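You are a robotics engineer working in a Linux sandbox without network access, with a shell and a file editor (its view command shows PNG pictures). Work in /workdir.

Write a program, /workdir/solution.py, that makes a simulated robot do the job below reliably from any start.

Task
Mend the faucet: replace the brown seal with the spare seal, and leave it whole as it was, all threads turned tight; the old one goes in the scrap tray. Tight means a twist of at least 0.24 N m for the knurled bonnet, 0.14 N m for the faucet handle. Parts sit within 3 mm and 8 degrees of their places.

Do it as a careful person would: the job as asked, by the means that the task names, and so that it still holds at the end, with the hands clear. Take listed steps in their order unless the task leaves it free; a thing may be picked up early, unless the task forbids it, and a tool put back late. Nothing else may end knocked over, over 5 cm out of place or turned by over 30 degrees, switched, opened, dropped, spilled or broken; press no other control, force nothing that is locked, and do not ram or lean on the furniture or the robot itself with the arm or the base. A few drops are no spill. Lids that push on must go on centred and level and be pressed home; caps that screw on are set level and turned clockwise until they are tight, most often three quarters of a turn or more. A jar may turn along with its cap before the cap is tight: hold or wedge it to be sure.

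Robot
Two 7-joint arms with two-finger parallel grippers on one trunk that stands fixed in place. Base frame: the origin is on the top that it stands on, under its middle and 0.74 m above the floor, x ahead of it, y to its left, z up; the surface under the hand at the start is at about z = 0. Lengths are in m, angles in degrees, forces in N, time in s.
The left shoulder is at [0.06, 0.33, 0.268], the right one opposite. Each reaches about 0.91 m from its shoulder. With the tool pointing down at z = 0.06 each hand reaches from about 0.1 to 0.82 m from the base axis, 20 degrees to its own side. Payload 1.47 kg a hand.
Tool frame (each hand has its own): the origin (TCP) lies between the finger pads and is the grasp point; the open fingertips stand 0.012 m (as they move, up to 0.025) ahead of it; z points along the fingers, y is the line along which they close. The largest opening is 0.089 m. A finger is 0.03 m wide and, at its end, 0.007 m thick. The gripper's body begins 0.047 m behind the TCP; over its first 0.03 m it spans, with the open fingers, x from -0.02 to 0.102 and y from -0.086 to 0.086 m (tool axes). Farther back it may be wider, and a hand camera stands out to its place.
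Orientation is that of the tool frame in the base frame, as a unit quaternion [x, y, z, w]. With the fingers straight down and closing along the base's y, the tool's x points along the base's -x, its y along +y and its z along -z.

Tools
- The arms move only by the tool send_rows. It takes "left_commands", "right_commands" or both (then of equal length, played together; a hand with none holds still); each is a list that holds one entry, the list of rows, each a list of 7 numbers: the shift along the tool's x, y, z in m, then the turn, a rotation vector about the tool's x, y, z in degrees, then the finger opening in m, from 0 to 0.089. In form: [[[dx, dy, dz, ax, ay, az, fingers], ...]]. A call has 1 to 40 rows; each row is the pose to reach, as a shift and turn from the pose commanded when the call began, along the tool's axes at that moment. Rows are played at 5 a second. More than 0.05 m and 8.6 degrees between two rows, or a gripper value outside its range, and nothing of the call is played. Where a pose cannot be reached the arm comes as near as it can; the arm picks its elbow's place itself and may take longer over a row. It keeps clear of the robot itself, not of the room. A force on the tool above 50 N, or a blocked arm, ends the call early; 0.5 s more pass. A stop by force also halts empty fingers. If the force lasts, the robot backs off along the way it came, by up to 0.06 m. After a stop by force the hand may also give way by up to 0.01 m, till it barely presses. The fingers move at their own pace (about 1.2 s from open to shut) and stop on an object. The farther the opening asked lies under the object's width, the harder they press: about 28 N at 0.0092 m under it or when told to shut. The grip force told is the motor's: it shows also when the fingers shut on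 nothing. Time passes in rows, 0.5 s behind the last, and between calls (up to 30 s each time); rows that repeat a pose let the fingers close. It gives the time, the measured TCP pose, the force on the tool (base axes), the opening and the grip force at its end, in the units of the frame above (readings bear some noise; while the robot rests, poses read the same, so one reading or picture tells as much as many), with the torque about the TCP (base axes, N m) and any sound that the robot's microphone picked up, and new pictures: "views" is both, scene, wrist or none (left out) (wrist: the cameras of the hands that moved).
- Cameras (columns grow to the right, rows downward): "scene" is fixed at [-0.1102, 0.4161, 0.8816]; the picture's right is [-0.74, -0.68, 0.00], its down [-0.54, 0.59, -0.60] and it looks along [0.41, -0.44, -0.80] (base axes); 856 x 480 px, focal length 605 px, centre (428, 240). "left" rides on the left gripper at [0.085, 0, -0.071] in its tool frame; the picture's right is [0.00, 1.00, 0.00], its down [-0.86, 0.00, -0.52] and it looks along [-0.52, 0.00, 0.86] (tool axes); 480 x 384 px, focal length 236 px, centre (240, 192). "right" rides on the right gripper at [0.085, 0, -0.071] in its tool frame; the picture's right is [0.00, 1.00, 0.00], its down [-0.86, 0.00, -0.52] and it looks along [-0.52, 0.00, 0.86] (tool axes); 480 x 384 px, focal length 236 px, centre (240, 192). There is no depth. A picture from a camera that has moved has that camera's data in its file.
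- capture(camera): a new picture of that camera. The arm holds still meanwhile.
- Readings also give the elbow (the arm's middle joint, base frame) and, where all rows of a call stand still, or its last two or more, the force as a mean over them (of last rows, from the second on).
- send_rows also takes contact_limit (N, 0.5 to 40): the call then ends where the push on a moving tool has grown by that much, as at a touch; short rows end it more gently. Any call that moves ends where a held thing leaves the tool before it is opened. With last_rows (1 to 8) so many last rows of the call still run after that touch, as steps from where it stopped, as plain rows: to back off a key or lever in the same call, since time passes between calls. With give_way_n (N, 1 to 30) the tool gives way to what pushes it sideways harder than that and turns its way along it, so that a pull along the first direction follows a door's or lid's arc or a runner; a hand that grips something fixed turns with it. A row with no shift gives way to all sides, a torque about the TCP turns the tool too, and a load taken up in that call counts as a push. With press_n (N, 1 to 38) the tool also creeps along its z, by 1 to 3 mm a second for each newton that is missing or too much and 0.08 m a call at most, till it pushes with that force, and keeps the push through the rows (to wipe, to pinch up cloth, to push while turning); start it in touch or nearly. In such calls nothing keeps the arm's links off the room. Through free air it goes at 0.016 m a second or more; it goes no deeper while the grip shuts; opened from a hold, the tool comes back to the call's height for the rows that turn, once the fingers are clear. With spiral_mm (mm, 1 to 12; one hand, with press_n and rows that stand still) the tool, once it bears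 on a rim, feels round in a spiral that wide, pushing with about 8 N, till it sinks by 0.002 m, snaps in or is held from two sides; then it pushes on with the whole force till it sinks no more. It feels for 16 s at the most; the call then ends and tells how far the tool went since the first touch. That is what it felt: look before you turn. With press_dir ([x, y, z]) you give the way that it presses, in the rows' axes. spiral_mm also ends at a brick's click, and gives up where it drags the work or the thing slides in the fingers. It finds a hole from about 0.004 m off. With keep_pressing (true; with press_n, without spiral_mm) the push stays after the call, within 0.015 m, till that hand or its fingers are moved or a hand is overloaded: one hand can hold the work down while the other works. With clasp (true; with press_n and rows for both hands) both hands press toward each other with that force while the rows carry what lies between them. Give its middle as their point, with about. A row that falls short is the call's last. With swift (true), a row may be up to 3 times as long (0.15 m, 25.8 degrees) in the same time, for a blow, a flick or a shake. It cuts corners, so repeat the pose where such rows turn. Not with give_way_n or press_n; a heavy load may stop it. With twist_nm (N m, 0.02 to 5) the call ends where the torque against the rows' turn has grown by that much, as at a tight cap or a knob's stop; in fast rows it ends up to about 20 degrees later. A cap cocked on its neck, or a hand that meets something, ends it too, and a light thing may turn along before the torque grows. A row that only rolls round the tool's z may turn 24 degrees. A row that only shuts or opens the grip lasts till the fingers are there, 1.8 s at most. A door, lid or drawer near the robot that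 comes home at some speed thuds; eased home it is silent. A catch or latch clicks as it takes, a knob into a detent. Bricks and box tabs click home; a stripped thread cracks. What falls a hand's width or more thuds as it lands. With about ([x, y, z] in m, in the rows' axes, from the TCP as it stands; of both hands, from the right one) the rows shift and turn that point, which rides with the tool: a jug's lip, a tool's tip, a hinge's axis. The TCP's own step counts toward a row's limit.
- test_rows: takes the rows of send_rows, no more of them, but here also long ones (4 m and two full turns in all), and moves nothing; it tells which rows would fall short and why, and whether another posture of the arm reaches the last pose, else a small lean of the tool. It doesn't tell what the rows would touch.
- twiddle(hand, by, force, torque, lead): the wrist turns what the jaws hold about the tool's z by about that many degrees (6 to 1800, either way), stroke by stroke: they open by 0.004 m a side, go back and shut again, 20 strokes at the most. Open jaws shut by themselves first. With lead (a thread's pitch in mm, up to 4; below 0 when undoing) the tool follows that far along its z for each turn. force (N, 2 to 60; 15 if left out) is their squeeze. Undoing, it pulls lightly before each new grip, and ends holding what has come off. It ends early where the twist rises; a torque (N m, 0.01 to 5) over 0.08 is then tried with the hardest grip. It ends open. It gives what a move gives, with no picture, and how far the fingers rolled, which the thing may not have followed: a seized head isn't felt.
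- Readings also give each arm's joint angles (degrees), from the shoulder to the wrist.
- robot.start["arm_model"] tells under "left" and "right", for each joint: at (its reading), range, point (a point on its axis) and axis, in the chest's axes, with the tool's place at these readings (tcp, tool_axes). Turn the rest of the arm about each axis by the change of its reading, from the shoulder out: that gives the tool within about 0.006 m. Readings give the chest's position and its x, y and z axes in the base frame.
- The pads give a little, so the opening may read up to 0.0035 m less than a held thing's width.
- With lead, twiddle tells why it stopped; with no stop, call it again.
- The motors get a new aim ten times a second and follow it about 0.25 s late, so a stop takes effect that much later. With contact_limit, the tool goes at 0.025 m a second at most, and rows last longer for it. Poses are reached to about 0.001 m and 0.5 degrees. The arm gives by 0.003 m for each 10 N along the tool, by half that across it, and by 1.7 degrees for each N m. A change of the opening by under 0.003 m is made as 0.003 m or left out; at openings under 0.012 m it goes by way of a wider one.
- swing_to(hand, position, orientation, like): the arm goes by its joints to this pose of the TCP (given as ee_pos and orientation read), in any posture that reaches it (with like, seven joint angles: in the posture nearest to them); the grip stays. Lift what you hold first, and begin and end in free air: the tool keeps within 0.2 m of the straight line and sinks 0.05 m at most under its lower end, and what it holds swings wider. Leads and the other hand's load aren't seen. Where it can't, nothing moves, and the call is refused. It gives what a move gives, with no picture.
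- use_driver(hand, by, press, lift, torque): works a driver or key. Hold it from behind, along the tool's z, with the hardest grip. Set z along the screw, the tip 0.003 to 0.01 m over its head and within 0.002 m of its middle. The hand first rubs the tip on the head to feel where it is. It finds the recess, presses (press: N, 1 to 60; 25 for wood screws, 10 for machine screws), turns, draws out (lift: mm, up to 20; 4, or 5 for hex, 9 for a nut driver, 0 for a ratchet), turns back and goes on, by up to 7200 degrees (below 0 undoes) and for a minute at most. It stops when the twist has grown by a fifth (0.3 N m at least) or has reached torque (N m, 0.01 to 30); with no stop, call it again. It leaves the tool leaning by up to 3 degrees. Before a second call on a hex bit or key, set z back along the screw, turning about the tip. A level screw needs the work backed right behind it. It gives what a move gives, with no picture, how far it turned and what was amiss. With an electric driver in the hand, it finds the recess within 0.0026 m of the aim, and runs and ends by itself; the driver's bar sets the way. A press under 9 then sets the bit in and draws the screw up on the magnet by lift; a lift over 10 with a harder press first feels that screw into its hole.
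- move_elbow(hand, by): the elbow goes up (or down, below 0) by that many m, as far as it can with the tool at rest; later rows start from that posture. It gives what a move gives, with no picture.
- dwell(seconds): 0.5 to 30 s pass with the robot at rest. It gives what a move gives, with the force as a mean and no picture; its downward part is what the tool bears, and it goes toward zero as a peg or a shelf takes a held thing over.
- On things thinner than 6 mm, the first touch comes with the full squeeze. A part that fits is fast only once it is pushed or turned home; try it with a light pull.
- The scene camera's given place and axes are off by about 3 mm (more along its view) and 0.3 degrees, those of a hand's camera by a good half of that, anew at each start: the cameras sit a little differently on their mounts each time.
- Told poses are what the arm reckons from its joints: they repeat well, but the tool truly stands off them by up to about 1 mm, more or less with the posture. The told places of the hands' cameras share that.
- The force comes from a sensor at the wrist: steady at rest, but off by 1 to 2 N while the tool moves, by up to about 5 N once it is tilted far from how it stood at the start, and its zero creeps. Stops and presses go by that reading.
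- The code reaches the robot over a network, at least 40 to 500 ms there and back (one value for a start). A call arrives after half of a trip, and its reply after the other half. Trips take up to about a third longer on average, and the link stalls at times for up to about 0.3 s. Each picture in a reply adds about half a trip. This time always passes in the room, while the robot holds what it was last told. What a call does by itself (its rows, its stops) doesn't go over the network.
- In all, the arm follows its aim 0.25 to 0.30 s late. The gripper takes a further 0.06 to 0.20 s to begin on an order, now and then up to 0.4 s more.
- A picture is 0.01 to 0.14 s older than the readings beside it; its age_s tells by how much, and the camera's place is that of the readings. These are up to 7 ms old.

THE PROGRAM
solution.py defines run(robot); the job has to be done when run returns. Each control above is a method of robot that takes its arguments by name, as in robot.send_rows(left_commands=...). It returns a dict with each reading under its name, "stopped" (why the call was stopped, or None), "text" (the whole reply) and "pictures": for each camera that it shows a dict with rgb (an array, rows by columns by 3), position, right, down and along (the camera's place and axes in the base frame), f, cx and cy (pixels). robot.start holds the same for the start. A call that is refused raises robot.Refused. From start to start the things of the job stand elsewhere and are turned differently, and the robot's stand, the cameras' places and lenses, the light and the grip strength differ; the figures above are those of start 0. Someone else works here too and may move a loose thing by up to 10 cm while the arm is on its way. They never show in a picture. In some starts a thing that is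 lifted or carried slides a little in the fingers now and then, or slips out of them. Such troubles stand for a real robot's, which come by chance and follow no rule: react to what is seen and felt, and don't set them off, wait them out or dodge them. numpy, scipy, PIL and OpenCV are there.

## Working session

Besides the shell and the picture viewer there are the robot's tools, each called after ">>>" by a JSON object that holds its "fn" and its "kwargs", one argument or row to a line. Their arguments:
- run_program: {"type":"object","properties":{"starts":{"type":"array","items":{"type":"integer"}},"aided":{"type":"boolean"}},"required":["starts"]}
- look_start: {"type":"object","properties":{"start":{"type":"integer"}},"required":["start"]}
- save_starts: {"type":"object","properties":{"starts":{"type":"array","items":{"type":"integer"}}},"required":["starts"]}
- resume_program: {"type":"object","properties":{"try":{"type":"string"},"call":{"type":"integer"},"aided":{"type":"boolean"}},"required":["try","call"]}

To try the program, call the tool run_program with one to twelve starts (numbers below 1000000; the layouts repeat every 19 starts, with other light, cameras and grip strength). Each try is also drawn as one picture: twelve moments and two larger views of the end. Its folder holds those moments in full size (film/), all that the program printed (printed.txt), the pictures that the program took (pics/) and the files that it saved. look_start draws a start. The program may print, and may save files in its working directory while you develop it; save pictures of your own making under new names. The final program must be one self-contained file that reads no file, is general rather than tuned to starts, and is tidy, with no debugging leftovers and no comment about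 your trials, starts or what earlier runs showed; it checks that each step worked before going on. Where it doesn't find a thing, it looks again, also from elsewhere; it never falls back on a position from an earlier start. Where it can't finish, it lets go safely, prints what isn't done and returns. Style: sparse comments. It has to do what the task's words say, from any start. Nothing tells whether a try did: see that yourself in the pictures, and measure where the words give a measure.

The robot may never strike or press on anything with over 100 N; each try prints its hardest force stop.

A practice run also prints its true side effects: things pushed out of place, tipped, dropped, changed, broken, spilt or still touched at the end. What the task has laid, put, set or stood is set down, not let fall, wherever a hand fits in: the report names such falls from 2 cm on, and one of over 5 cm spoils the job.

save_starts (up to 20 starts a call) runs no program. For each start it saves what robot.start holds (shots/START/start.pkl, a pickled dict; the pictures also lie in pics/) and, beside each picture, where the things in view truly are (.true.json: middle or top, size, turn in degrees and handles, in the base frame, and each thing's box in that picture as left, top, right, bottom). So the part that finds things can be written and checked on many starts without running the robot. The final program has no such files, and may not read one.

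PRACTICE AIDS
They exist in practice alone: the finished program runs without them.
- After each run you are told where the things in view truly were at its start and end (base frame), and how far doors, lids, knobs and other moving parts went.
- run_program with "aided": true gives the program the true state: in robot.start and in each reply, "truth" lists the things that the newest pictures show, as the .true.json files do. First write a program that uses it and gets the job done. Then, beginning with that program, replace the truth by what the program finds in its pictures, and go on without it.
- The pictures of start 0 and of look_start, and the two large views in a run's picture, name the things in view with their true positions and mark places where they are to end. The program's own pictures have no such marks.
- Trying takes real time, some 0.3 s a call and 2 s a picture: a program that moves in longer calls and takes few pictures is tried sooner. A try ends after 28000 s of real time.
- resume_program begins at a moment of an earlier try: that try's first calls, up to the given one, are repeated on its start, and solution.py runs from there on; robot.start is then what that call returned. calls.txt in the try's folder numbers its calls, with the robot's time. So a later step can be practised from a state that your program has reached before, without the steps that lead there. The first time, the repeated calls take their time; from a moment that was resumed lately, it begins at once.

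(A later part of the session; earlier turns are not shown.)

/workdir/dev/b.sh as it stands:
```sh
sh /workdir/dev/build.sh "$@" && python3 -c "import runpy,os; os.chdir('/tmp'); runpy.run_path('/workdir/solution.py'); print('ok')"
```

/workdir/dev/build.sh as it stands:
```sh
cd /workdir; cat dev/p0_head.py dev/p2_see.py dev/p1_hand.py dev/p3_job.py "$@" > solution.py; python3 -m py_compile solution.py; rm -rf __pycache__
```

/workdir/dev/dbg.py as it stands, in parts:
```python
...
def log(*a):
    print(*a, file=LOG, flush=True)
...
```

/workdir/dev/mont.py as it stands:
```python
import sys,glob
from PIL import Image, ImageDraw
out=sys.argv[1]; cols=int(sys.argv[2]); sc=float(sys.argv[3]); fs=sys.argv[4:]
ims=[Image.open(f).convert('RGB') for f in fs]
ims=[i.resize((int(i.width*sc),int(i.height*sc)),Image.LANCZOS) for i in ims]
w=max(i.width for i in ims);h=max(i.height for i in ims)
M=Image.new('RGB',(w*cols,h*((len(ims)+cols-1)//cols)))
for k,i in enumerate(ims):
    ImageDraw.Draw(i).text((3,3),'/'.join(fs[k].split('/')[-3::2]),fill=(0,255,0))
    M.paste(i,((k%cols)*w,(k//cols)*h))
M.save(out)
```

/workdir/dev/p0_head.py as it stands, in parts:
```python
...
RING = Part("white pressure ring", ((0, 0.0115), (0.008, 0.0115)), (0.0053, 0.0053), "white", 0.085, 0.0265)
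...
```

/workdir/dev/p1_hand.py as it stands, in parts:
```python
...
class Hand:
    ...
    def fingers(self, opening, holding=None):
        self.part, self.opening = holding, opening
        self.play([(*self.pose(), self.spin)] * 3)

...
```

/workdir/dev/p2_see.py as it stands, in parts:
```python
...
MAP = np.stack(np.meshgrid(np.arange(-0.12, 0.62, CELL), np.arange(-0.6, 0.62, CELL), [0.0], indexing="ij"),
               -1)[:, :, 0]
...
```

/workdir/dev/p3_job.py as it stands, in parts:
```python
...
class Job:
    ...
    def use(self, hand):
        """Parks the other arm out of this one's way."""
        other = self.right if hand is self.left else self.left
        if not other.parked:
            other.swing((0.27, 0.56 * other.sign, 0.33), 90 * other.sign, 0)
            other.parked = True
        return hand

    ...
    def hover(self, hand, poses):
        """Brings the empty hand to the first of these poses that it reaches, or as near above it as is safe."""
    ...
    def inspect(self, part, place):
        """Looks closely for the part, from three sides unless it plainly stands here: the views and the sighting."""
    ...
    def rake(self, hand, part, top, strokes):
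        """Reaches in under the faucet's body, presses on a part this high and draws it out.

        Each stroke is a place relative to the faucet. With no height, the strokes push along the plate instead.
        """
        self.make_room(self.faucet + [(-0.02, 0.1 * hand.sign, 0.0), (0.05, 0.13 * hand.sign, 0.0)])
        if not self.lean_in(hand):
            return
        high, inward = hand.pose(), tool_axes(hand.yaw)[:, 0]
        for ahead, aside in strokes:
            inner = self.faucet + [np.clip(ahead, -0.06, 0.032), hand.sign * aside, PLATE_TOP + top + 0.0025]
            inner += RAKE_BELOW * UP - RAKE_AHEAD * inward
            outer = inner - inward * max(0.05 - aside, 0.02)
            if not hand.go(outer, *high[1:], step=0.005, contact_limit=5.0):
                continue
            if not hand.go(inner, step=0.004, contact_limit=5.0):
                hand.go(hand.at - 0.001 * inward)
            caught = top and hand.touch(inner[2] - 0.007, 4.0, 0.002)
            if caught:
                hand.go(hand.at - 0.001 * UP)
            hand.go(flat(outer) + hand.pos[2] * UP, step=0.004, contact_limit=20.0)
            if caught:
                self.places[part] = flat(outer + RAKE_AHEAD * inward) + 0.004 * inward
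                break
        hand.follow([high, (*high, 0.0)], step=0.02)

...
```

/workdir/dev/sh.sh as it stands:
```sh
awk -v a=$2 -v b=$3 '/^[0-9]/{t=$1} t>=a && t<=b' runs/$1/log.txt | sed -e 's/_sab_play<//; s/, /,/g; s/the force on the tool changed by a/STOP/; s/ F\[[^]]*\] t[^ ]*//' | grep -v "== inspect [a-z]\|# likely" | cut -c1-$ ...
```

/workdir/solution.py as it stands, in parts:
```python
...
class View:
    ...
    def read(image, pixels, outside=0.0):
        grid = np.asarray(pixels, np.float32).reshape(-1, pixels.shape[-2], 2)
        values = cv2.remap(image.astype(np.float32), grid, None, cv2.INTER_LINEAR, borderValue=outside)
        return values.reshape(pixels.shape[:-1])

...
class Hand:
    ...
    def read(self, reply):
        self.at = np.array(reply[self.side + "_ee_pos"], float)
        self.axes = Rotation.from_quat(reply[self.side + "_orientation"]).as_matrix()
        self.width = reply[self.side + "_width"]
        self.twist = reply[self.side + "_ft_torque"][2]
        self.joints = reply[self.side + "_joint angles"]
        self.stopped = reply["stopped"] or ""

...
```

View /workdir/runs/052_start501/film.png

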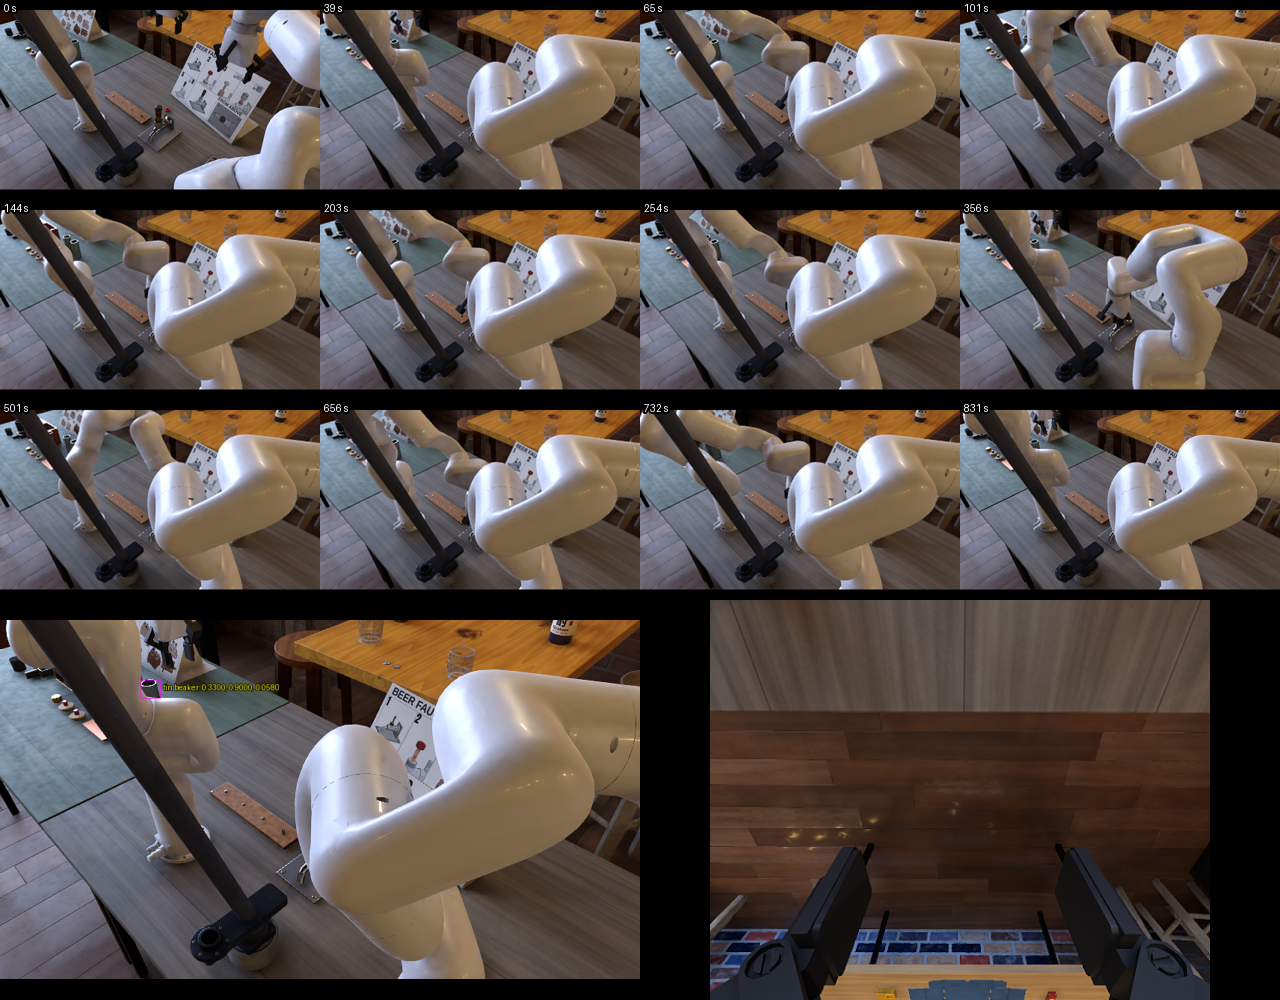

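```bash
cd /workdir && python3 dev/mont.py pics/a1.png 4 0.75 runs/052_start501/pics/283_right.png runs/052_start506/pics/376_right.png runs/052_start506/pics/097_left.png runs/052_start503/pics/345_left.png runs/052_start503/pics/403_left.png runs/052_start503/pics/450_left.png runs/052_start503/pics/524_left.png runs/052_start503/pics/639_left.png
```

```text
(no output)
```

View /workdir/pics/a1.png

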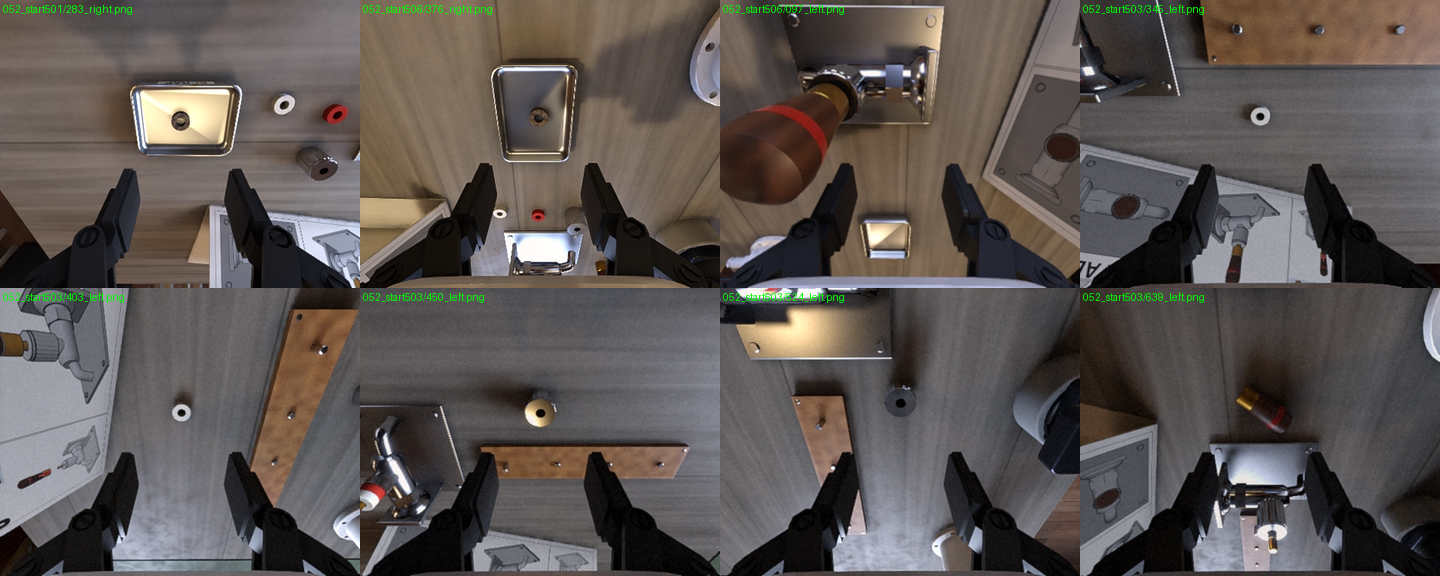

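```bash
cd /workdir && mkdir -p dev/bak5 && cp dev/p0_head.py dev/p1_hand.py dev/p2_see.py dev/p3_job.py dev/bak5/ && cp solution.py dev/bak5/solution_clean.py && grep " 195[34]\.[0-9] s" runs/051_start425/calls.txt; head -3 runs/051_start425/calls.txt; cat > dev/x11.py <<'EOF'

def run(robot):
    robot.start.setdefault("arm_model",{"left":{"point":[[.06,.33,0]]},"right":{"point":[[.06,-.33,0]]}})
    job=Job(robot); job.mounted=[]; job.relief=np.zeros(MAP.shape[:2]); job.faucet=np.array([.2196,.0453,0])
    def where():
        hand=job.left; hand.fingers(.06); job.hover(hand,[(job.faucet+[.015,.07,.12],70,30)])
        T={t["name"]:t for t in robot.capture(camera="left")["truth"]}
        if RING.name not in T:
            hand=job.right; job.use(hand); hand.fingers(.06); job.hover(hand,[(job.faucet+[.015,-.07,.12],-70,30)])
            T={t["name"]:t for t in robot.capture(camera="right")["truth"]}
        p=np.array(T[RING.name]["centre"])-job.faucet; log("== RES",np.round(p*1000)); return p
    for k in range(3):
        p=where()
        if p[1]>.036: break
        job.rake(job.left,RING,.008,[(p[0],p[1]+.004)])
    where()
EOF
sed -i 's/hand.go(hand.at - 0.001 \* UP)/hand.go(hand.at - 0.0025 * UP)/' dev/p3_job.py; sh dev/b.sh dev/dbg.py dev/x11.py
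```

```text
994 1954.5 s send_rows
995 1954.8 s capture
1 2.9 s swing_to
2 4.3 s send_rows
3 6.5 s swing_to
ok
```

>>> {"fn": "resume_program", "kwargs": {
  "try": "runs/051_start425",
  "call": 995,
  "aided": true
}}

```text
start 425: the program crashed; ended at 1972 s after 11 calls; force stops 0; side effects: none; picture: runs/053_start425/film.png
truly, at the start (base frame, m): spare seal middle [0.364, 0.126, 0.005], turned -84.0 degrees; knurled bonnet middle [0.22, 0.045, 0.08], turned -90.0 degrees; faucet handle middle [0.22, 0.045, 0.14], turned -90.0 degrees; scrap top [0.24, -0.255, 0.004], turned -90.0 degrees; faucet leaflet middle [0.528, -0.022, 0.133], turned -100.0 degrees; scrap tray middle [0.24, -0.255, 0.01], turned -90.0 degrees
truly, at the end (base frame, m): 
Traceback (most recent call last):
  File "solution.py", line 1397, in run
    p=where()
  File "solution.py", line 1395, in where
    p=np.array(T[RING.name]["centre"])-job.faucet; log("== RES",np.round(p*1000)); return p
               ~^^^^^^^^^^^
KeyError: 'white pressure ring'
```

```bash
cd /workdir && cat > dev/x11.py <<'EOF'

def run(robot):
    robot.start.setdefault("arm_model",{"left":{"point":[[.06,.33,0]]},"right":{"point":[[.06,-.33,0]]}})
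    job=Job(robot); job.mounted=[]; job.relief=np.zeros(MAP.shape[:2]); job.faucet=np.array([.2196,.0453,0])
    p=np.array([.0268,.0168,0])
    for k in range(3):
        job.rake(job.left,RING,.008,[(p[0],p[1]+.004)])
        v,s=job.inspect(RING,job.places.get(RING,job.faucet+p)); p=s.centre-job.faucet
        log("== RES",round(s.score,2),np.round(p*1000))
        if p[1]>.036: break
EOF
sh dev/b.sh dev/dbg.py dev/x11.py
```

```text
ok
```

>>> {"fn": "resume_program", "kwargs": {
  "try": "runs/051_start425",
  "call": 995,
  "aided": true
}}

```text
start 425: the program ran to its end; ended at 1991 s after 19 calls; force stops 0; side effects: none; picture: runs/054_start425/film.png
truly, at the start (base frame, m): spare seal middle [0.364, 0.126, 0.005], turned -84.0 degrees; knurled bonnet middle [0.22, 0.045, 0.08], turned -90.0 degrees; faucet handle middle [0.22, 0.045, 0.14], turned -90.0 degrees; scrap top [0.24, -0.255, 0.004], turned -90.0 degrees; faucet leaflet middle [0.528, -0.022, 0.133], turned -100.0 degrees; scrap tray middle [0.24, -0.255, 0.01], turned -90.0 degrees
truly, at the end (base frame, m):
```

```bash
cd /workdir && grep -E "RES|rake" runs/054_start425/log.txt | sed -e 's/, /,/g; s/the force on the tool changed by a/STOP/; s/ t-\?0[.0-9]* / /' | cut -c1-130; sh dev/b.sh dev/dbg.py
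```

```text
== rake white pressure ring
1957.3 l fingers<lean_in<rake [234.9,90.0,150.6] y-0 w0.0 F[0.3,-0.1,0.6] 
1959.9 l swing<lean_in<rake [280.7,100.4,299.6] y0 w0.0 F[-0.1,0.0,0.2] 
1963.6 l lean_in<rake [219.4,135.5,109.2] y70 w0.0 F[0.4,0.0,0.4] 
1966.8 l lean_in<rake [219.1,135.3,109.5] y-20 w0.0 F[0.4,0.0,0.6] 
1971.5 l rake [261.7,107.4,37.5] y-20 w0.0 F[0.9,-0.3,0.8] 
1973.9 l rake [251.5,80.1,37.1] y-20 w0.0 F[0.5,0.3,0.7] 
1975.7 l to_height<touch<rake [251.4,79.6,33.6] y-20 w0.0 F[0.2,0.3,1.2] STOP | white [248,57,10] y117 t180 | knurl [356,-49,17] y
1976.7 l rake [251.4,79.6,33.4] y-20 w0.0 F[0.1,1.2,6.8] 
1979.1 l rake [260.5,106.4,33.3] y-20 w0.0 F[-0.4,-1.7,6.2]  | white [257,84,10] y117 t179
1983.3 l rake [219.6,135.5,110.0] y70 w0.0 F[0.3,-0.2,0.3] 
== rake -> ('left',0.008,array([35.,44., 0.]))
== RES 0.67 [36. 43. 10.]
ok
```

>>> {"fn": "run_program", "kwargs": {
  "starts": [512,513,514,515,516,517,518,519,520,521,522,523]
}}

```text
start 512: the program ran to its end; ended at 1011 s after 478 calls; force stops 0; side effects: none; picture: runs/055_start512/film.png
truly, at the start (base frame, m): spare seal middle [0.095, 0.205, 0.005], turned -105.0 degrees; knurled bonnet middle [0.27, -0.105, 0.08], turned -90.0 degrees; faucet handle middle [0.27, -0.105, 0.14], turned -90.0 degrees; scrap top [0.29, -0.405, 0.004], turned -90.0 degrees; faucet leaflet middle [0.55, 0.028, 0.133], turned -77.0 degrees; scrap tray middle [0.29, -0.405, 0.01], turned -90.0 degrees
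truly, at the end (base frame, m): knurled bonnet middle [0.27, -0.105, 0.081], turned 102.0 degrees; faucet handle middle [0.27, -0.105, 0.14], turned 72.0 degrees; brown seal middle [0.285, -0.406, 0.009], turned -120.0 degrees; scrap top [0.29, -0.405, 0.004], turned -90.0 degrees; tin beaker middle [0.38, 0.75, 0.058], turned -90.0 degrees; scrap tray middle [0.29, -0.405, 0.01], turned -90.0 degrees; bath cover middle [0.245, 0.79, 0.017], turned -90.0 degrees; tin beaker middle [0.38, 0.845, 0.058], turned -90.0 degrees
The faucet is mended.

start 513: the program ran to its end; ended at 939 s after 519 calls; force stops 0; side effects: none; picture: runs/055_start513/film.png
truly, at the start (base frame, m): spare seal middle [0.264, 0.3, 0.015], turned -166.0 degrees; knurled bonnet middle [0.27, 0.045, 0.08], turned -90.0 degrees; faucet handle middle [0.27, 0.045, 0.14], turned -90.0 degrees; scrap top [0.29, -0.255, 0.004], turned -90.0 degrees; faucet leaflet middle [0.512, 0.123, 0.133], turned -77.0 degrees
truly, at the end (base frame, m): knurled bonnet middle [0.27, 0.045, 0.081], turned 106.0 degrees; faucet handle middle [0.27, 0.045, 0.14], turned -71.0 degrees; brown seal middle [0.295, -0.255, 0.009], turned -87.0 degrees; scrap top [0.29, -0.255, 0.004], turned -90.0 degrees; scrap tray middle [0.29, -0.255, 0.01], turned -90.0 degrees
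The faucet is mended.

start 514: the program ran to its end; ended at 832 s after 438 calls; force stops 0; side effects: none; picture: runs/055_start514/film.png
truly, at the start (base frame, m): spare seal middle [0.301, 0.137, 0.015], turned 17.0 degrees; knurled bonnet middle [0.27, -0.105, 0.08], turned -90.0 degrees; faucet handle middle [0.27, -0.105, 0.14], turned -90.0 degrees; scrap top [0.29, -0.405, 0.004], turned -90.0 degrees; faucet leaflet middle [0.566, -0.174, 0.133], turned -88.0 degrees; scrap tray middle [0.29, -0.405, 0.01], turned -90.0 degrees
truly, at the end (base frame, m): knurled bonnet middle [0.27, -0.105, 0.081], turned 79.0 degrees; faucet handle middle [0.27, -0.105, 0.14], turned -139.0 degrees; brown seal middle [0.29, -0.405, 0.009], turned -120.0 degrees; scrap top [0.29, -0.405, 0.004], turned -90.0 degrees; scrap tray middle [0.29, -0.405, 0.01], turned -90.0 degrees
The faucet is mended.

start 515: the program ran to its end; ended at 880 s after 459 calls; force stops 0; side effects: none; picture: runs/055_start515/film.png
truly, at the start (base frame, m): spare seal middle [0.401, 0.34, 0.005], turned -166.0 degrees; knurled bonnet middle [0.17, 0.045, 0.08], turned -90.0 degrees; faucet handle middle [0.17, 0.045, 0.14], turned -90.0 degrees; scrap top [0.19, -0.255, 0.004], turned -90.0 degrees; faucet leaflet middle [0.501, 0.091, 0.133], turned -96.0 degrees
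truly, at the end (base frame, m): knurled bonnet middle [0.17, 0.045, 0.081], turned 107.0 degrees; faucet handle middle [0.17, 0.045, 0.14], turned -80.0 degrees; brown seal middle [0.189, -0.251, 0.009], turned -60.0 degrees; scrap top [0.19, -0.255, 0.004], turned -90.0 degrees; tin beaker middle [0.28, 0.9, 0.058], turned -90.0 degrees
The faucet is mended.

start 516: the program ran to its end; ended at 1073 s after 511 calls; force stops 0; side effects: none; picture: runs/055_start516/film.png
truly, at the start (base frame, m): spare seal middle [0.314, 0.136, 0.005], turned -137.0 degrees; knurled bonnet middle [0.22, 0.045, 0.08], turned -90.0 degrees; faucet handle middle [0.22, 0.045, 0.14], turned -90.0 degrees; scrap top [0.24, -0.255, 0.004], turned -90.0 degrees; faucet leaflet middle [0.528, -0.016, 0.133], turned -83.0 degrees; scrap tray middle [0.24, -0.255, 0.01], turned -90.0 degrees
truly, at the end (base frame, m): faucet handle middle [0.22, 0.045, 0.14], turned -86.0 degrees; brown seal middle [0.24, -0.255, 0.009], turned -86.0 degrees; scrap top [0.24, -0.255, 0.004], turned -90.0 degrees; scrap tray middle [0.24, -0.255, 0.01], turned -90.0 degrees
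The faucet is mended.

start 517: the program ran to its end; ended at 819 s after 431 calls; force stops 0; side effects: none; picture: runs/055_start517/film.png
truly, at the start (base frame, m): spare seal middle [0.112, 0.116, 0.005], turned 72.0 degrees; knurled bonnet middle [0.27, -0.005, 0.08], turned -90.0 degrees; faucet handle middle [0.27, -0.005, 0.14], turned -90.0 degrees; scrap top [0.29, -0.305, 0.004], turned -90.0 degrees; faucet leaflet middle [0.532, -0.025, 0.133], turned -72.0 degrees; scrap tray middle [0.29, -0.305, 0.01], turned -90.0 degrees
truly, at the end (base frame, m): knurled bonnet middle [0.27, -0.005, 0.081], turned 107.0 degrees; faucet handle middle [0.27, -0.005, 0.14], turned -84.0 degrees; brown seal middle [0.285, -0.305, 0.009], turned -92.0 degrees; scrap top [0.29, -0.305, 0.004], turned -90.0 degrees; scrap tray middle [0.29, -0.305, 0.01], turned -90.0 degrees
The faucet is mended.

start 518: the program ran to its end; ended at 831 s after 436 calls; force stops 0; side effects: none; picture: runs/055_start518/film.png
truly, at the start (base frame, m): spare seal middle [0.337, 0.159, 0.005], turned 84.0 degrees; knurled bonnet middle [0.22, -0.055, 0.08], turned -90.0 degrees; faucet handle middle [0.22, -0.055, 0.14], turned -90.0 degrees; scrap top [0.24, -0.355, 0.004], turned -90.0 degrees; faucet leaflet middle [0.556, -0.017, 0.133], turned -90.0 degrees; scrap tray middle [0.24, -0.355, 0.01], turned -90.0 degrees
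truly, at the end (base frame, m): knurled bonnet middle [0.22, -0.055, 0.081], turned 103.0 degrees; faucet handle middle [0.22, -0.055, 0.14], turned -135.0 degrees; brown seal middle [0.239, -0.349, 0.009], turned -150.0 degrees; scrap top [0.24, -0.355, 0.004], turned -90.0 degrees; scrap tray middle [0.24, -0.355, 0.01], turned -90.0 degrees
The faucet is mended.

start 519: the program ran to its end; ended at 935 s after 456 calls; force stops 0; side effects: none; picture: runs/055_start519/film.png
truly, at the start (base frame, m): spare seal middle [0.215, 0.152, 0.015], turned 118.0 degrees; knurled bonnet middle [0.22, -0.005, 0.08], turned -90.0 degrees; faucet handle middle [0.22, -0.005, 0.14], turned -90.0 degrees; scrap top [0.24, -0.305, 0.004], turned -90.0 degrees; faucet leaflet middle [0.472, -0.048, 0.133], turned -109.0 degrees; scrap tray middle [0.24, -0.305, 0.01], turned -90.0 degrees
truly, at the end (base frame, m): knurled bonnet middle [0.22, -0.005, 0.081], turned 103.0 degrees; faucet handle middle [0.22, -0.005, 0.14], turned -80.0 degrees; brown seal middle [0.24, -0.31, 0.009], turned -150.0 degrees; scrap top [0.24, -0.305, 0.004], turned -90.0 degrees; scrap tray middle [0.24, -0.305, 0.01], turned -90.0 degrees
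The faucet is mended.

start 520: the program ran to its end; ended at 896 s after 477 calls; force stops 0; side effects: none; picture: runs/055_start520/film.png
truly, at the start (base frame, m): spare seal middle [0.364, 0.126, 0.005], turned -84.0 degrees; knurled bonnet middle [0.22, 0.045, 0.08], turned -90.0 degrees; faucet handle middle [0.22, 0.045, 0.14], turned -90.0 degrees; scrap top [0.24, -0.255, 0.004], turned -90.0 degrees; faucet leaflet middle [0.528, -0.022, 0.133], turned -100.0 degrees; scrap tray middle [0.24, -0.255, 0.01], turned -90.0 degrees
truly, at the end (base frame, m): knurled bonnet middle [0.22, 0.045, 0.081], turned 107.0 degrees; faucet handle middle [0.22, 0.045, 0.14], turned -81.0 degrees; tin beaker middle [0.33, 0.9, 0.058], turned -90.0 degrees
The faucet is mended.

start 521: the program ran to its end; ended at 875 s after 444 calls; force stops 0; side effects: none; picture: runs/055_start521/film.png
truly, at the start (base frame, m): spare seal middle [0.396, 0.304, 0.005], turned 122.0 degrees; knurled bonnet middle [0.27, -0.005, 0.08], turned -90.0 degrees; faucet handle middle [0.27, -0.005, 0.14], turned -90.0 degrees; scrap top [0.29, -0.305, 0.004], turned -90.0 degrees; faucet leaflet middle [0.544, -0.015, 0.133], turned -83.0 degrees; scrap tray middle [0.29, -0.305, 0.01], turned -90.0 degrees
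truly, at the end (base frame, m): knurled bonnet middle [0.27, -0.005, 0.081], turned 103.0 degrees; faucet handle middle [0.27, -0.005, 0.14], turned -83.0 degrees; brown seal middle [0.29, -0.305, 0.009], turned -90.0 degrees; scrap top [0.29, -0.305, 0.004], turned -90.0 degrees; scrap tray middle [0.29, -0.305, 0.01], turned -90.0 degrees; tin beaker middle [0.38, 0.85, 0.058], turned -90.0 degrees
The faucet is mended.

start 522: the program ran to its end; ended at 950 s after 458 calls; force stops 0; side effects: none; picture: runs/055_start522/film.png
truly, at the start (base frame, m): spare seal middle [0.182, 0.254, 0.005], turned 27.0 degrees; knurled bonnet middle [0.27, -0.105, 0.08], turned -90.0 degrees; faucet handle middle [0.27, -0.105, 0.14], turned -90.0 degrees; scrap top [0.29, -0.405, 0.004], turned -90.0 degrees; faucet leaflet middle [0.573, -0.025, 0.133], turned -108.0 degrees
truly, at the end (base frame, m): knurled bonnet middle [0.27, -0.105, 0.081], turned 103.0 degrees; faucet handle middle [0.27, -0.105, 0.14], turned -105.0 degrees; brown seal middle [0.29, -0.41, 0.009], turned -120.0 degrees; scrap top [0.29, -0.405, 0.004], turned -90.0 degrees; tin beaker middle [0.38, 0.75, 0.058], turned -90.0 degrees; scrap tray middle [0.29, -0.405, 0.01], turned -90.0 degrees; bath cover middle [0.245, 0.79, 0.017], turned -90.0 degrees; tin beaker middle [0.38, 0.845, 0.058], turned -90.0 degrees
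The faucet is mended.

start 523: the program ran to its end; ended at 887 s after 465 calls; force stops 0; side effects: none; picture: runs/055_start523/film.png
truly, at the start (base frame, m): spare seal middle [0.162, 0.212, 0.005], turned -85.0 degrees; knurled bonnet middle [0.22, 0.045, 0.08], turned -90.0 degrees; faucet handle middle [0.22, 0.045, 0.14], turned -90.0 degrees; scrap top [0.24, -0.255, 0.004], turned -90.0 degrees; faucet leaflet middle [0.525, 0.171, 0.133], turned -94.0 degrees; scrap tray middle [0.24, -0.255, 0.01], turned -90.0 degrees
truly, at the end (base frame, m): knurled bonnet middle [0.22, 0.045, 0.081], turned 104.0 degrees; faucet handle middle [0.22, 0.045, 0.14], turned -100.0 degrees; tin beaker middle [0.33, 0.9, 0.058], turned -90.0 degrees
The faucet is mended.
```

```bash
cd /workdir && python3 dev/ov.py runs/055_* | cut -c1-420
```

```text
start512 1011 shift f0.0 f-0.2 f4.5 tw0.38 f0.1 863:slipx5t0 f3.1 tw0.22 f-1.2 
start513 939 shift 325:knu0.66@396,-48,16/up f0.0 f0.4 553:knu0.68@396,-48,16/up f4.7 tw0.4 f0.2 782:slipFAILx16t0 f3.3 tw0.2 f-1.0 
start514 832 fa0.59 shift f-0.3 f-0.2 f4.4 tw0.36 f-0.1 f3.4 tw0.22 f-1.3 
start515 879 shift 478:SLIP DROP@take fNone f-0.3 f0.1 f4.5 tw0.36 f0.3 f3.3 tw0.23 f-1.1 
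start516 1072 shift 471:bro0.72@241,-254,4/up f-0.3 591:no-whi0.11 survey 653:no-whi0.28 678:whi0.94@401,-115,4/up shift f-0.4 f4.3 tw0.42 f-0.1 f3.0 tw0.22 f-1.6 
start517 819 shift f-0.2 f-0.3 f4.3 tw0.44 f-0.2 f3.3 tw0.25 f-1.2 
start518 830 shift 420:SHORT@to_height<swing<locate f0.3 f-0.2 f4.2 tw0.39 f-0.1 f2.9 tw0.21 f-1.5 
start519 934 shift f0.1 f0.1 f4.6 tw0.38 f0.0 f3.4 tw0.23 f-1.4 
start520 895 shift 326:SLIP fNone 354:whi0.91@185,-123,4/up shift f-0.3 f-0.3 f4.2 tw0.33 f-0.3 f2.9 tw0.2 f-1.3 
start521 874 shift 528:F18@to_height<touch<feel_p f0.3 f0.4 f4.8 tw0.5 f0.3 f3.9 tw0.24 f-0.7 
start522 949 shift 561:F23@to_height<touch<feel_p 562:F23@to_height<touch<feel_p 564:F24@to_height<touch<feel_p 565:SLIP f-0.6 f-0.3 f4.3 tw0.43 f-0.1 f3.4 tw0.22 f-1.5 
start523 886 fa0.58 fa0.55 shift 104:SLIP 126:spa0.89@215,-100,12/lie shift 155:SHORT@set_down<shift<make_re 484:bro0.71@236,-253,4/up f-0.3 f-0.2 f4.2 tw0.36 f-0.3 f3.3 tw0.25 f-1.6 
```

```bash
cd /workdir && awk '/^[0-9]/{t=$1} t>=695 && t<=815' runs/055_start513/log.txt | grep -v "thread_holds\|#" | sed -e 's/, /,/g; s/the force on the tool changed by a/STOP/; s/ t-\?0[.0-9]* / /' | awk 'NR<=22 || NR>44' | cut -c1-125; sh dev/sh.sh 055_start523 140 160 220
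```

```text
695.1 l descend<feel_part<put_on [270.2,44.2,93.9] y-0 w50.5 F[0.7,-0.2,-0.3] 
699.4 l to_height<touch<descend [270.2,44.7,181.6] y-0 w50.5 F[0.5,0.1,-0.1] 
701.2 l fingers<descend<feel_part [270.2,44.7,181.4] y0 w15.2 F[0.6,-0.1,0.1] 
702.0 l descend<feel_part<put_on [270.2,44.7,181.4] y0 w15.2 F[0.6,0.0,0.0] 
705.4 l to_height<touch<descend [269.9,44.4,122.4] y0 w15.2 F[0.2,0.1,1.0] STOP
706.2 l to_height<feel_part<put_on [270.3,44.4,125.7] y0 w15.2 F[0.4,-0.2,-0.3] 
== feel_part -> 0.2
== put_on -> None
== put_on faucet handle
== take faucet handle
== inspect faucet handle
708.4 l hover<inspect<find [269.5,-66.9,140.4] y0 w60.1 F[0.5,-0.3,0.0] 
== inspect -> 0.80 [269.0,-66.5,35.0] ax[0.0,0.0,1.0] lv0.0
710.7 l hover<take<mount [270.0,-65.7,110.1] y0 w49.9 F[0.6,0.0,-0.2] 
713.7 l to_height<touch<take [269.7,-65.9,55.0] y0 w49.9 F[0.4,0.0,0.0] 
715.5 l fingers<grip<take [269.6,-65.8,54.8] y0 w30.1 F[0.8,0.3,0.2] 
== take -> [-0.04 -0.   19.8 ]
717.8 l line_up<mount<put_on [270.2,44.9,220.4] y0 w30.1 F[0.7,-0.2,-1.0] 
718.8 l settle<line_up<mount [270.3,44.5,220.5] y0 w30.1 F[0.7,0.0,-1.0] 
== slip_on faucet handle
724.0 l to_height<touch<slip_on [270.1,43.7,170.4] y0 w30.1 F[0.4,0.4,0.6] STOP
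726.1 l slip_on<mount<put_on [270.7,44.7,176.9] y0 w30.1 F[0.7,-0.1,-1.0] 
769.1 l to_height<touch<slip_on [268.1,44.5,170.4] y0 w30.1 F[0.2,0.4,0.5] STOP
771.2 l slip_on<mount<put_on [268.7,45.7,177.1] y0 w30.1 F[0.6,0.1,-0.9] 
772.9 l to_height<touch<slip_on [268.8,45.2,170.1] y0 w30.1 F[0.4,0.5,0.6] STOP
775.0 l slip_on<mount<put_on [270.7,42.2,176.7] y0 w30.1 F[0.6,0.2,-1.2] 
776.5 l to_height<touch<slip_on [271.2,42.5,170.2] y0 w30.1 F[0.5,0.2,0.2] STOP
778.6 l slip_on<mount<put_on [271.6,43.7,176.7] y0 w30.1 F[0.6,-0.2,-1.1] 
780.3 l to_height<touch<slip_on [271.6,44.0,170.2] y0 w30.1 F[0.5,0.3,0.5] STOP
782.4 l slip_on<mount<put_on [270.0,42.2,176.4] y0 w30.1 F[0.9,0.1,-0.8] 
== slip_on -> False
784.6 l to_height<touch<mount [269.7,42.5,213.4] y0 w30.1 F[0.6,0.0,-0.9] 
786.6 l set_down<put_away<mount [269.6,-66.2,139.9] y0 w29.5 F[0.6,0.0,-0.9] 
790.6 l to_height<touch<land [270.6,-65.5,58.2] y0 w29.5 F[0.6,0.2,-0.8] 
792.4 l to_height<touch<land [270.7,-65.4,53.7] y0 w29.5 F[0.4,0.3,0.1] STOP
794.0 l fingers<set_down<put_away [270.7,-65.4,53.7] y0 w46.5 F[0.7,0.1,-0.2] 
796.2 l set_down<put_away<mount [270.3,-65.7,94.2] y0 w46.5 F[0.6,0.2,-0.2] 
== take faucet handle
== inspect faucet handle
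798.2 l hover<inspect<find [271.2,-65.5,140.3] y0 w59.5 F[0.4,0.1,0.0] 
== inspect -> 0.80 [268.5,-69.0,35.0] ax[0.0,0.0,1.0] lv0.0
800.2 l hover<take<mount [268.9,-68.3,109.7] y0 w50.5 F[0.5,0.1,0.0] 
803.3 l to_height<touch<take [269.1,-68.7,55.0] y0 w50.5 F[0.8,0.1,0.2] 
804.3 l settle<take<mount [268.2,-69.0,54.9] y0 w50.5 F[0.9,0.2,-0.2] 
806.1 l fingers<grip<take [268.7,-68.6,54.8] y0 w29.5 F[1.1,0.1,0.2] 
== take -> [ 0.16  0.   19.8 ]
808.3 l line_up<mount<put_on [270.2,44.9,220.9] y0 w29.5 F[0.7,0.1,-1.1] 
809.1 l settle<line_up<mount [270.3,44.5,221.0] y0 w29.5 F[0.7,0.1,-1.0] 
== slip_on faucet handle
141.6 l fingers<grip<seize [225.9,-98.9,30.0] y-174 w16.0 
142.6 l to_height<touch<seize [225.9,-98.9,37.8] y-174 w18.9 
146.9 l set_down<shift<make_ready [306.0,-96.3,111.4] y-90 w16.0 
151.5 l to_height<touch<land [305.8,-95.7,26.3] y-90 w16.0 STOP
153.3 l fingers<set_down<shift [305.8,-95.7,26.3] y-90 w39.0 
155.1 l set_down<shift<make_ready [305.6,-119.4,42.8] y-90 w39.0 SHORT ,approached as far as the arm can: row 1 (row 1: the arm is stretched[73.2,80.9,-11.5,25.8,-10.1,124.6,154.2]
== shift -> None
158.5 l hover<inspect<find [305.2,-67.8,134.1] y-90 w60.2 
  # find_loose spare seal 0.90 [304.2,-79.1,4.5] ax[0.0,0.0,1.0] lv0.0 n1 0.7s
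== inspect -> 0.90 [304.2,-79.1,4.5] ax[0.0,0.0,1.0] lv0.0
== take_off faucet handle
```

```bash
cd /workdir && sh dev/b.sh && (python3 -m pyflakes solution.py 2>&1 | head); python3 - <<'EOF'
import ast,re
src=open('/workdir/solution.py').read(); tree=ast.parse(src)
names=[n.name for n in ast.walk(tree) if isinstance(n,(ast.FunctionDef,ast.ClassDef))]
names+=[t.id for n in tree.body if isinstance(n,ast.Assign) for x in n.targets for t in ast.walk(x) if isinstance(t,ast.Name)]
names+=[a.asname or a.name for n in tree.body if isinstance(n,(ast.Import,ast.ImportFrom)) for a in n.names]
names+=[n.attr for n in ast.walk(tree) if isinstance(n,ast.Attribute) and isinstance(n.ctx,ast.Store)]
print('used once:',sorted({n for n in names if len(re.findall(r'\b'+n+r'\b',src))<2}))
print('longest line',max(map(len,src.split('\n'))),'lines',src.count('\n'))
print([l.strip() for l in src.split('\n') if re.search(r'open\(|truth|pickle|json|log\(|print\(|sleep',l)])
EOF
grep -n "#" solution.py | sed 's/.*#/#/' ; diff dev/bak5/solution_clean.py solution.py
```

```text
ok
python3.13: No module named pyflakes
used once: []
longest line 120 lines 1314
['tone = np.log(cv2.GaussianBlur(np.asarray(picture["rgb"], np.float32), (0, 0), 0.8) + 8)', 'print(f"Stopped: {reason}.")', 'print(f"Not done: {\', \'.join(undone)}." if undone else "The faucet is mended.")']
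# opposite corners, from the foot of the spindle's axis
# spout
# body
# flange
# neck
# (height, radius) pairs
# radii of the openings in its bottom and its top
# height of the TCP over its bottom
# the twist that its thread needs
# Seeing
# Its side then mirrors the table.
# Moving
# by how much its camera misplaces near things, in the tool's axes
# The job
# holds the rubber seal and leaves its hole round
# the lower edge of the shut fingertips at that lean, from the TCP
# views of the table as it was
# where the loose parts were last seen or set down
# those of them that stand ready on a free spot
# the share of its usual likeness with which a part counts as seen
# grips that did not get the part, as (part, place, where the fingers went)
# Room to move
# Finding things
# What is not bare table behind the faucet is taken to rise steeply, as the leaflet does.
# Loose parts
# the bonnet is as long as it is thick
# What does not come along is not the part.
# On the faucet's plate, rakes and grips take turns; near the body the rake comes first.
# Each grip slides the part to the middle along the line on which the fingers close.
# On the faucet
# the arm's give turns these into ever firmer pushes
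# the faucet is put together even if the old seal stays lost
# with the spindle in it, it would stay round
988c988
<                 hand.go(hand.at - 0.001 * UP)
---
>                 hand.go(hand.at - 0.0025 * UP)
```

>>> {"fn": "run_program", "kwargs": {
  "starts": [600,601,602,603,604,605,606,607,608,609,610,611]
}}

```text
start 600: the program ran to its end; ended at 842 s after 432 calls; force stops 0; side effects: none; picture: runs/056_start600/film.png
truly, at the start (base frame, m): spare seal middle [0.11, 0.23, 0.005], turned -112.0 degrees; knurled bonnet middle [0.27, -0.005, 0.08], turned -90.0 degrees; faucet handle middle [0.27, -0.005, 0.14], turned -90.0 degrees; scrap top [0.29, -0.305, 0.004], turned -90.0 degrees; faucet leaflet middle [0.584, 0.099, 0.133], turned -75.0 degrees
truly, at the end (base frame, m): knurled bonnet middle [0.27, -0.005, 0.081], turned 105.0 degrees; faucet handle middle [0.27, -0.005, 0.14], turned -83.0 degrees; brown seal middle [0.29, -0.309, 0.009], turned -90.0 degrees; scrap top [0.29, -0.305, 0.004], turned -90.0 degrees; scrap tray middle [0.29, -0.305, 0.01], turned -90.0 degrees; tin beaker middle [0.38, 0.85, 0.058], turned -90.0 degrees
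The faucet is mended.

start 601: the program ran to its end; ended at 938 s after 503 calls; force stops 0; side effects: none; picture: runs/056_start601/film.png
truly, at the start (base frame, m): spare seal middle [0.375, 0.146, 0.005], turned -59.0 degrees; knurled bonnet middle [0.27, 0.045, 0.08], turned -90.0 degrees; faucet handle middle [0.27, 0.045, 0.14], turned -90.0 degrees; scrap top [0.29, -0.255, 0.004], turned -90.0 degrees; faucet leaflet middle [0.547, 0.102, 0.133], turned -93.0 degrees; scrap tray middle [0.29, -0.255, 0.01], turned -90.0 degrees
truly, at the end (base frame, m): knurled bonnet middle [0.27, 0.045, 0.081], turned 103.0 degrees; faucet handle middle [0.27, 0.045, 0.14], turned -84.0 degrees; scrap tray middle [0.29, -0.255, 0.01], turned -90.0 degrees
The faucet is mended.

start 602: the program ran to its end; ended at 1083 s after 524 calls; force stops 0; side effects: none; picture: runs/056_start602/film.png
truly, at the start (base frame, m): spare seal middle [0.301, 0.049, 0.015], turned -135.0 degrees; knurled bonnet middle [0.27, -0.055, 0.08], turned -90.0 degrees; faucet handle middle [0.27, -0.055, 0.14], turned -90.0 degrees; scrap top [0.29, -0.355, 0.004], turned -90.0 degrees; faucet leaflet middle [0.564, 0.014, 0.133], turned -96.0 degrees
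truly, at the end (base frame, m): knurled bonnet middle [0.27, -0.055, 0.081], turned 86.0 degrees; faucet handle middle [0.27, -0.055, 0.14], turned -140.0 degrees; brown seal middle [0.296, -0.355, 0.009], turned -90.0 degrees; scrap top [0.29, -0.355, 0.004], turned -90.0 degrees; scrap tray middle [0.29, -0.355, 0.01], turned -90.0 degrees; tin beaker middle [0.38, 0.8, 0.058], turned -90.0 degrees; bath cover middle [0.245, 0.84, 0.017], turned -90.0 degrees
The faucet is mended.

start 603: the program ran to its end; ended at 998 s after 448 calls; force stops 0; side effects: none; picture: runs/056_start603/film.png
truly, at the start (base frame, m): spare seal middle [0.31, 0.078, 0.005], turned -45.0 degrees; knurled bonnet middle [0.22, -0.055, 0.08], turned -90.0 degrees; faucet handle middle [0.22, -0.055, 0.14], turned -90.0 degrees; scrap top [0.24, -0.355, 0.004], turned -90.0 degrees; scrap tray middle [0.24, -0.355, 0.01], turned -90.0 degrees; faucet leaflet middle [0.565, -0.001, 0.133], turned -90.0 degrees
truly, at the end (base frame, m): knurled bonnet middle [0.22, -0.055, 0.081], turned 99.0 degrees; faucet handle middle [0.22, -0.055, 0.14], turned -81.0 degrees; brown seal middle [0.236, -0.355, 0.009], turned -151.0 degrees; scrap top [0.24, -0.355, 0.004], turned -90.0 degrees; scrap tray middle [0.24, -0.355, 0.01], turned -90.0 degrees
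The faucet is mended.

start 604: the program ran to its end; ended at 832 s after 439 calls; force stops 0; side effects: none; picture: runs/056_start604/film.png
truly, at the start (base frame, m): knurled bonnet middle [0.22, -0.005, 0.08], turned -90.0 degrees; faucet handle middle [0.22, -0.005, 0.14], turned -90.0 degrees; scrap top [0.24, -0.305, 0.004], turned -90.0 degrees; faucet leaflet middle [0.503, 0.028, 0.133], turned -109.0 degrees; scrap tray middle [0.24, -0.305, 0.01], turned -90.0 degrees
truly, at the end (base frame, m): knurled bonnet middle [0.22, -0.005, 0.081], turned 104.0 degrees; faucet handle middle [0.22, -0.005, 0.14], turned -96.0 degrees; brown seal middle [0.24, -0.305, 0.009], turned -120.0 degrees; scrap top [0.24, -0.305, 0.004], turned -90.0 degrees; scrap tray middle [0.24, -0.305, 0.01], turned -90.0 degrees
The faucet is mended.

start 605: the program ran to its end; ended at 1137 s after 509 calls; force stops 0; side effects: none; picture: runs/056_start605/film.png
truly, at the start (base frame, m): spare seal middle [0.3, 0.315, 0.015], turned -34.0 degrees; knurled bonnet middle [0.27, 0.045, 0.08], turned -90.0 degrees; faucet handle middle [0.27, 0.045, 0.14], turned -90.0 degrees; scrap top [0.29, -0.255, 0.004], turned -90.0 degrees; faucet leaflet middle [0.542, -0.022, 0.133], turned -99.0 degrees
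truly, at the end (base frame, m): knurled bonnet middle [0.27, 0.045, 0.081], turned 106.0 degrees; faucet handle middle [0.27, 0.045, 0.14], turned -82.0 degrees; brown seal middle [0.291, -0.255, 0.009], turned -90.0 degrees; scrap top [0.29, -0.255, 0.004], turned -90.0 degrees; scrap tray middle [0.29, -0.255, 0.01], turned -90.0 degrees
The faucet is mended.

start 606: the program ran to its end; ended at 912 s after 494 calls; force stops 2, the hardest at 50 N; side effects: none; picture: runs/056_start606/film.png
truly, at the start (base frame, m): spare seal middle [0.22, 0.217, 0.005], turned 44.0 degrees; knurled bonnet middle [0.27, 0.095, 0.08], turned -90.0 degrees; faucet handle middle [0.27, 0.095, 0.14], turned -90.0 degrees; scrap top [0.29, -0.205, 0.004], turned -90.0 degrees; faucet leaflet middle [0.571, 0.0, 0.133], turned -94.0 degrees
truly, at the end (base frame, m): knurled bonnet middle [0.27, 0.095, 0.081], turned 104.0 degrees; faucet handle middle [0.27, 0.095, 0.14], turned -83.0 degrees
The faucet is mended.

start 607: the program ran to its end; ended at 867 s after 444 calls; force stops 0; side effects: none; picture: runs/056_start607/film.png
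truly, at the start (base frame, m): spare seal middle [0.095, 0.205, 0.005], turned -105.0 degrees; knurled bonnet middle [0.27, -0.105, 0.08], turned -90.0 degrees; faucet handle middle [0.27, -0.105, 0.14], turned -90.0 degrees; scrap top [0.29, -0.405, 0.004], turned -90.0 degrees; scrap tray middle [0.29, -0.405, 0.01], turned -90.0 degrees; faucet leaflet middle [0.55, 0.028, 0.133], turned -77.0 degrees
truly, at the end (base frame, m): knurled bonnet middle [0.27, -0.105, 0.081], turned 102.0 degrees; faucet handle middle [0.27, -0.105, 0.14], turned -81.0 degrees; brown seal middle [0.291, -0.404, 0.009], turned -120.0 degrees; scrap top [0.29, -0.405, 0.004], turned -90.0 degrees; scrap tray middle [0.29, -0.405, 0.01], turned -90.0 degrees
The faucet is mended.

start 608: the program ran to its end; ended at 954 s after 443 calls; force stops 1, the hardest at 50 N; side effects: none; picture: runs/056_start608/film.png
truly, at the start (base frame, m): spare seal middle [0.264, 0.3, 0.015], turned -166.0 degrees; knurled bonnet middle [0.27, 0.045, 0.08], turned -90.0 degrees; faucet handle middle [0.27, 0.045, 0.14], turned -90.0 degrees; scrap top [0.29, -0.255, 0.004], turned -90.0 degrees; faucet leaflet middle [0.512, 0.123, 0.133], turned -77.0 degrees
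truly, at the end (base frame, m): knurled bonnet middle [0.27, 0.045, 0.081], turned 103.0 degrees; faucet handle middle [0.27, 0.045, 0.14], turned -107.0 degrees; brown seal middle [0.29, -0.26, 0.009], turned -90.0 degrees; scrap top [0.29, -0.255, 0.004], turned -90.0 degrees; scrap tray middle [0.29, -0.255, 0.01], turned -90.0 degrees
The faucet is mended.

start 609: the program ran to its end; ended at 1228 s after 548 calls; force stops 0; side effects: none; picture: runs/056_start609/film.png
truly, at the start (base frame, m): spare seal middle [0.301, 0.137, 0.015], turned 17.0 degrees; knurled bonnet middle [0.27, -0.105, 0.08], turned -90.0 degrees; faucet handle middle [0.27, -0.105, 0.14], turned -90.0 degrees; scrap top [0.29, -0.405, 0.004], turned -90.0 degrees; faucet leaflet middle [0.566, -0.174, 0.133], turned -88.0 degrees; scrap tray middle [0.29, -0.405, 0.01], turned -90.0 degrees
truly, at the end (base frame, m): knurled bonnet middle [0.27, -0.105, 0.081], turned 88.0 degrees; faucet handle middle [0.27, -0.105, 0.14], turned -109.0 degrees; brown seal middle [0.295, -0.405, 0.009], turned -120.0 degrees; scrap top [0.29, -0.405, 0.004], turned -90.0 degrees; scrap tray middle [0.29, -0.405, 0.01], turned -90.0 degrees
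The faucet is mended.

start 610: the program ran to its end; ended at 1336 s after 649 calls; force stops 0; side effects: none; picture: runs/056_start610/film.png
truly, at the start (base frame, m): spare seal middle [0.401, 0.34, 0.005], turned -166.0 degrees; knurled bonnet middle [0.17, 0.045, 0.08], turned -90.0 degrees; faucet handle middle [0.17, 0.045, 0.14], turned -90.0 degrees; scrap top [0.19, -0.255, 0.004], turned -90.0 degrees; faucet leaflet middle [0.501, 0.091, 0.133], turned -96.0 degrees
truly, at the end (base frame, m): knurled bonnet middle [0.17, 0.045, 0.081], turned -121.0 degrees; faucet handle middle [0.17, 0.045, 0.14], turned -80.0 degrees; brown seal middle [0.189, -0.256, 0.009], turned -60.0 degrees; scrap top [0.19, -0.255, 0.004], turned -90.0 degrees
The faucet is mended.

start 611: the program ran to its end; ended at 947 s after 445 calls; force stops 0; side effects: none; picture: runs/056_start611/film.png
truly, at the start (base frame, m): spare seal middle [0.314, 0.136, 0.005], turned -137.0 degrees; knurled bonnet middle [0.22, 0.045, 0.08], turned -90.0 degrees; faucet handle middle [0.22, 0.045, 0.14], turned -90.0 degrees; scrap top [0.24, -0.255, 0.004], turned -90.0 degrees; faucet leaflet middle [0.528, -0.016, 0.133], turned -83.0 degrees; scrap tray middle [0.24, -0.255, 0.01], turned -90.0 degrees
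truly, at the end (base frame, m): faucet handle middle [0.22, 0.045, 0.14], turned -77.0 degrees; brown seal middle [0.239, -0.26, 0.009], turned -90.0 degrees; scrap top [0.24, -0.255, 0.004], turned -90.0 degrees; scrap tray middle [0.24, -0.255, 0.01], turned -90.0 degrees
The faucet is mended.
```

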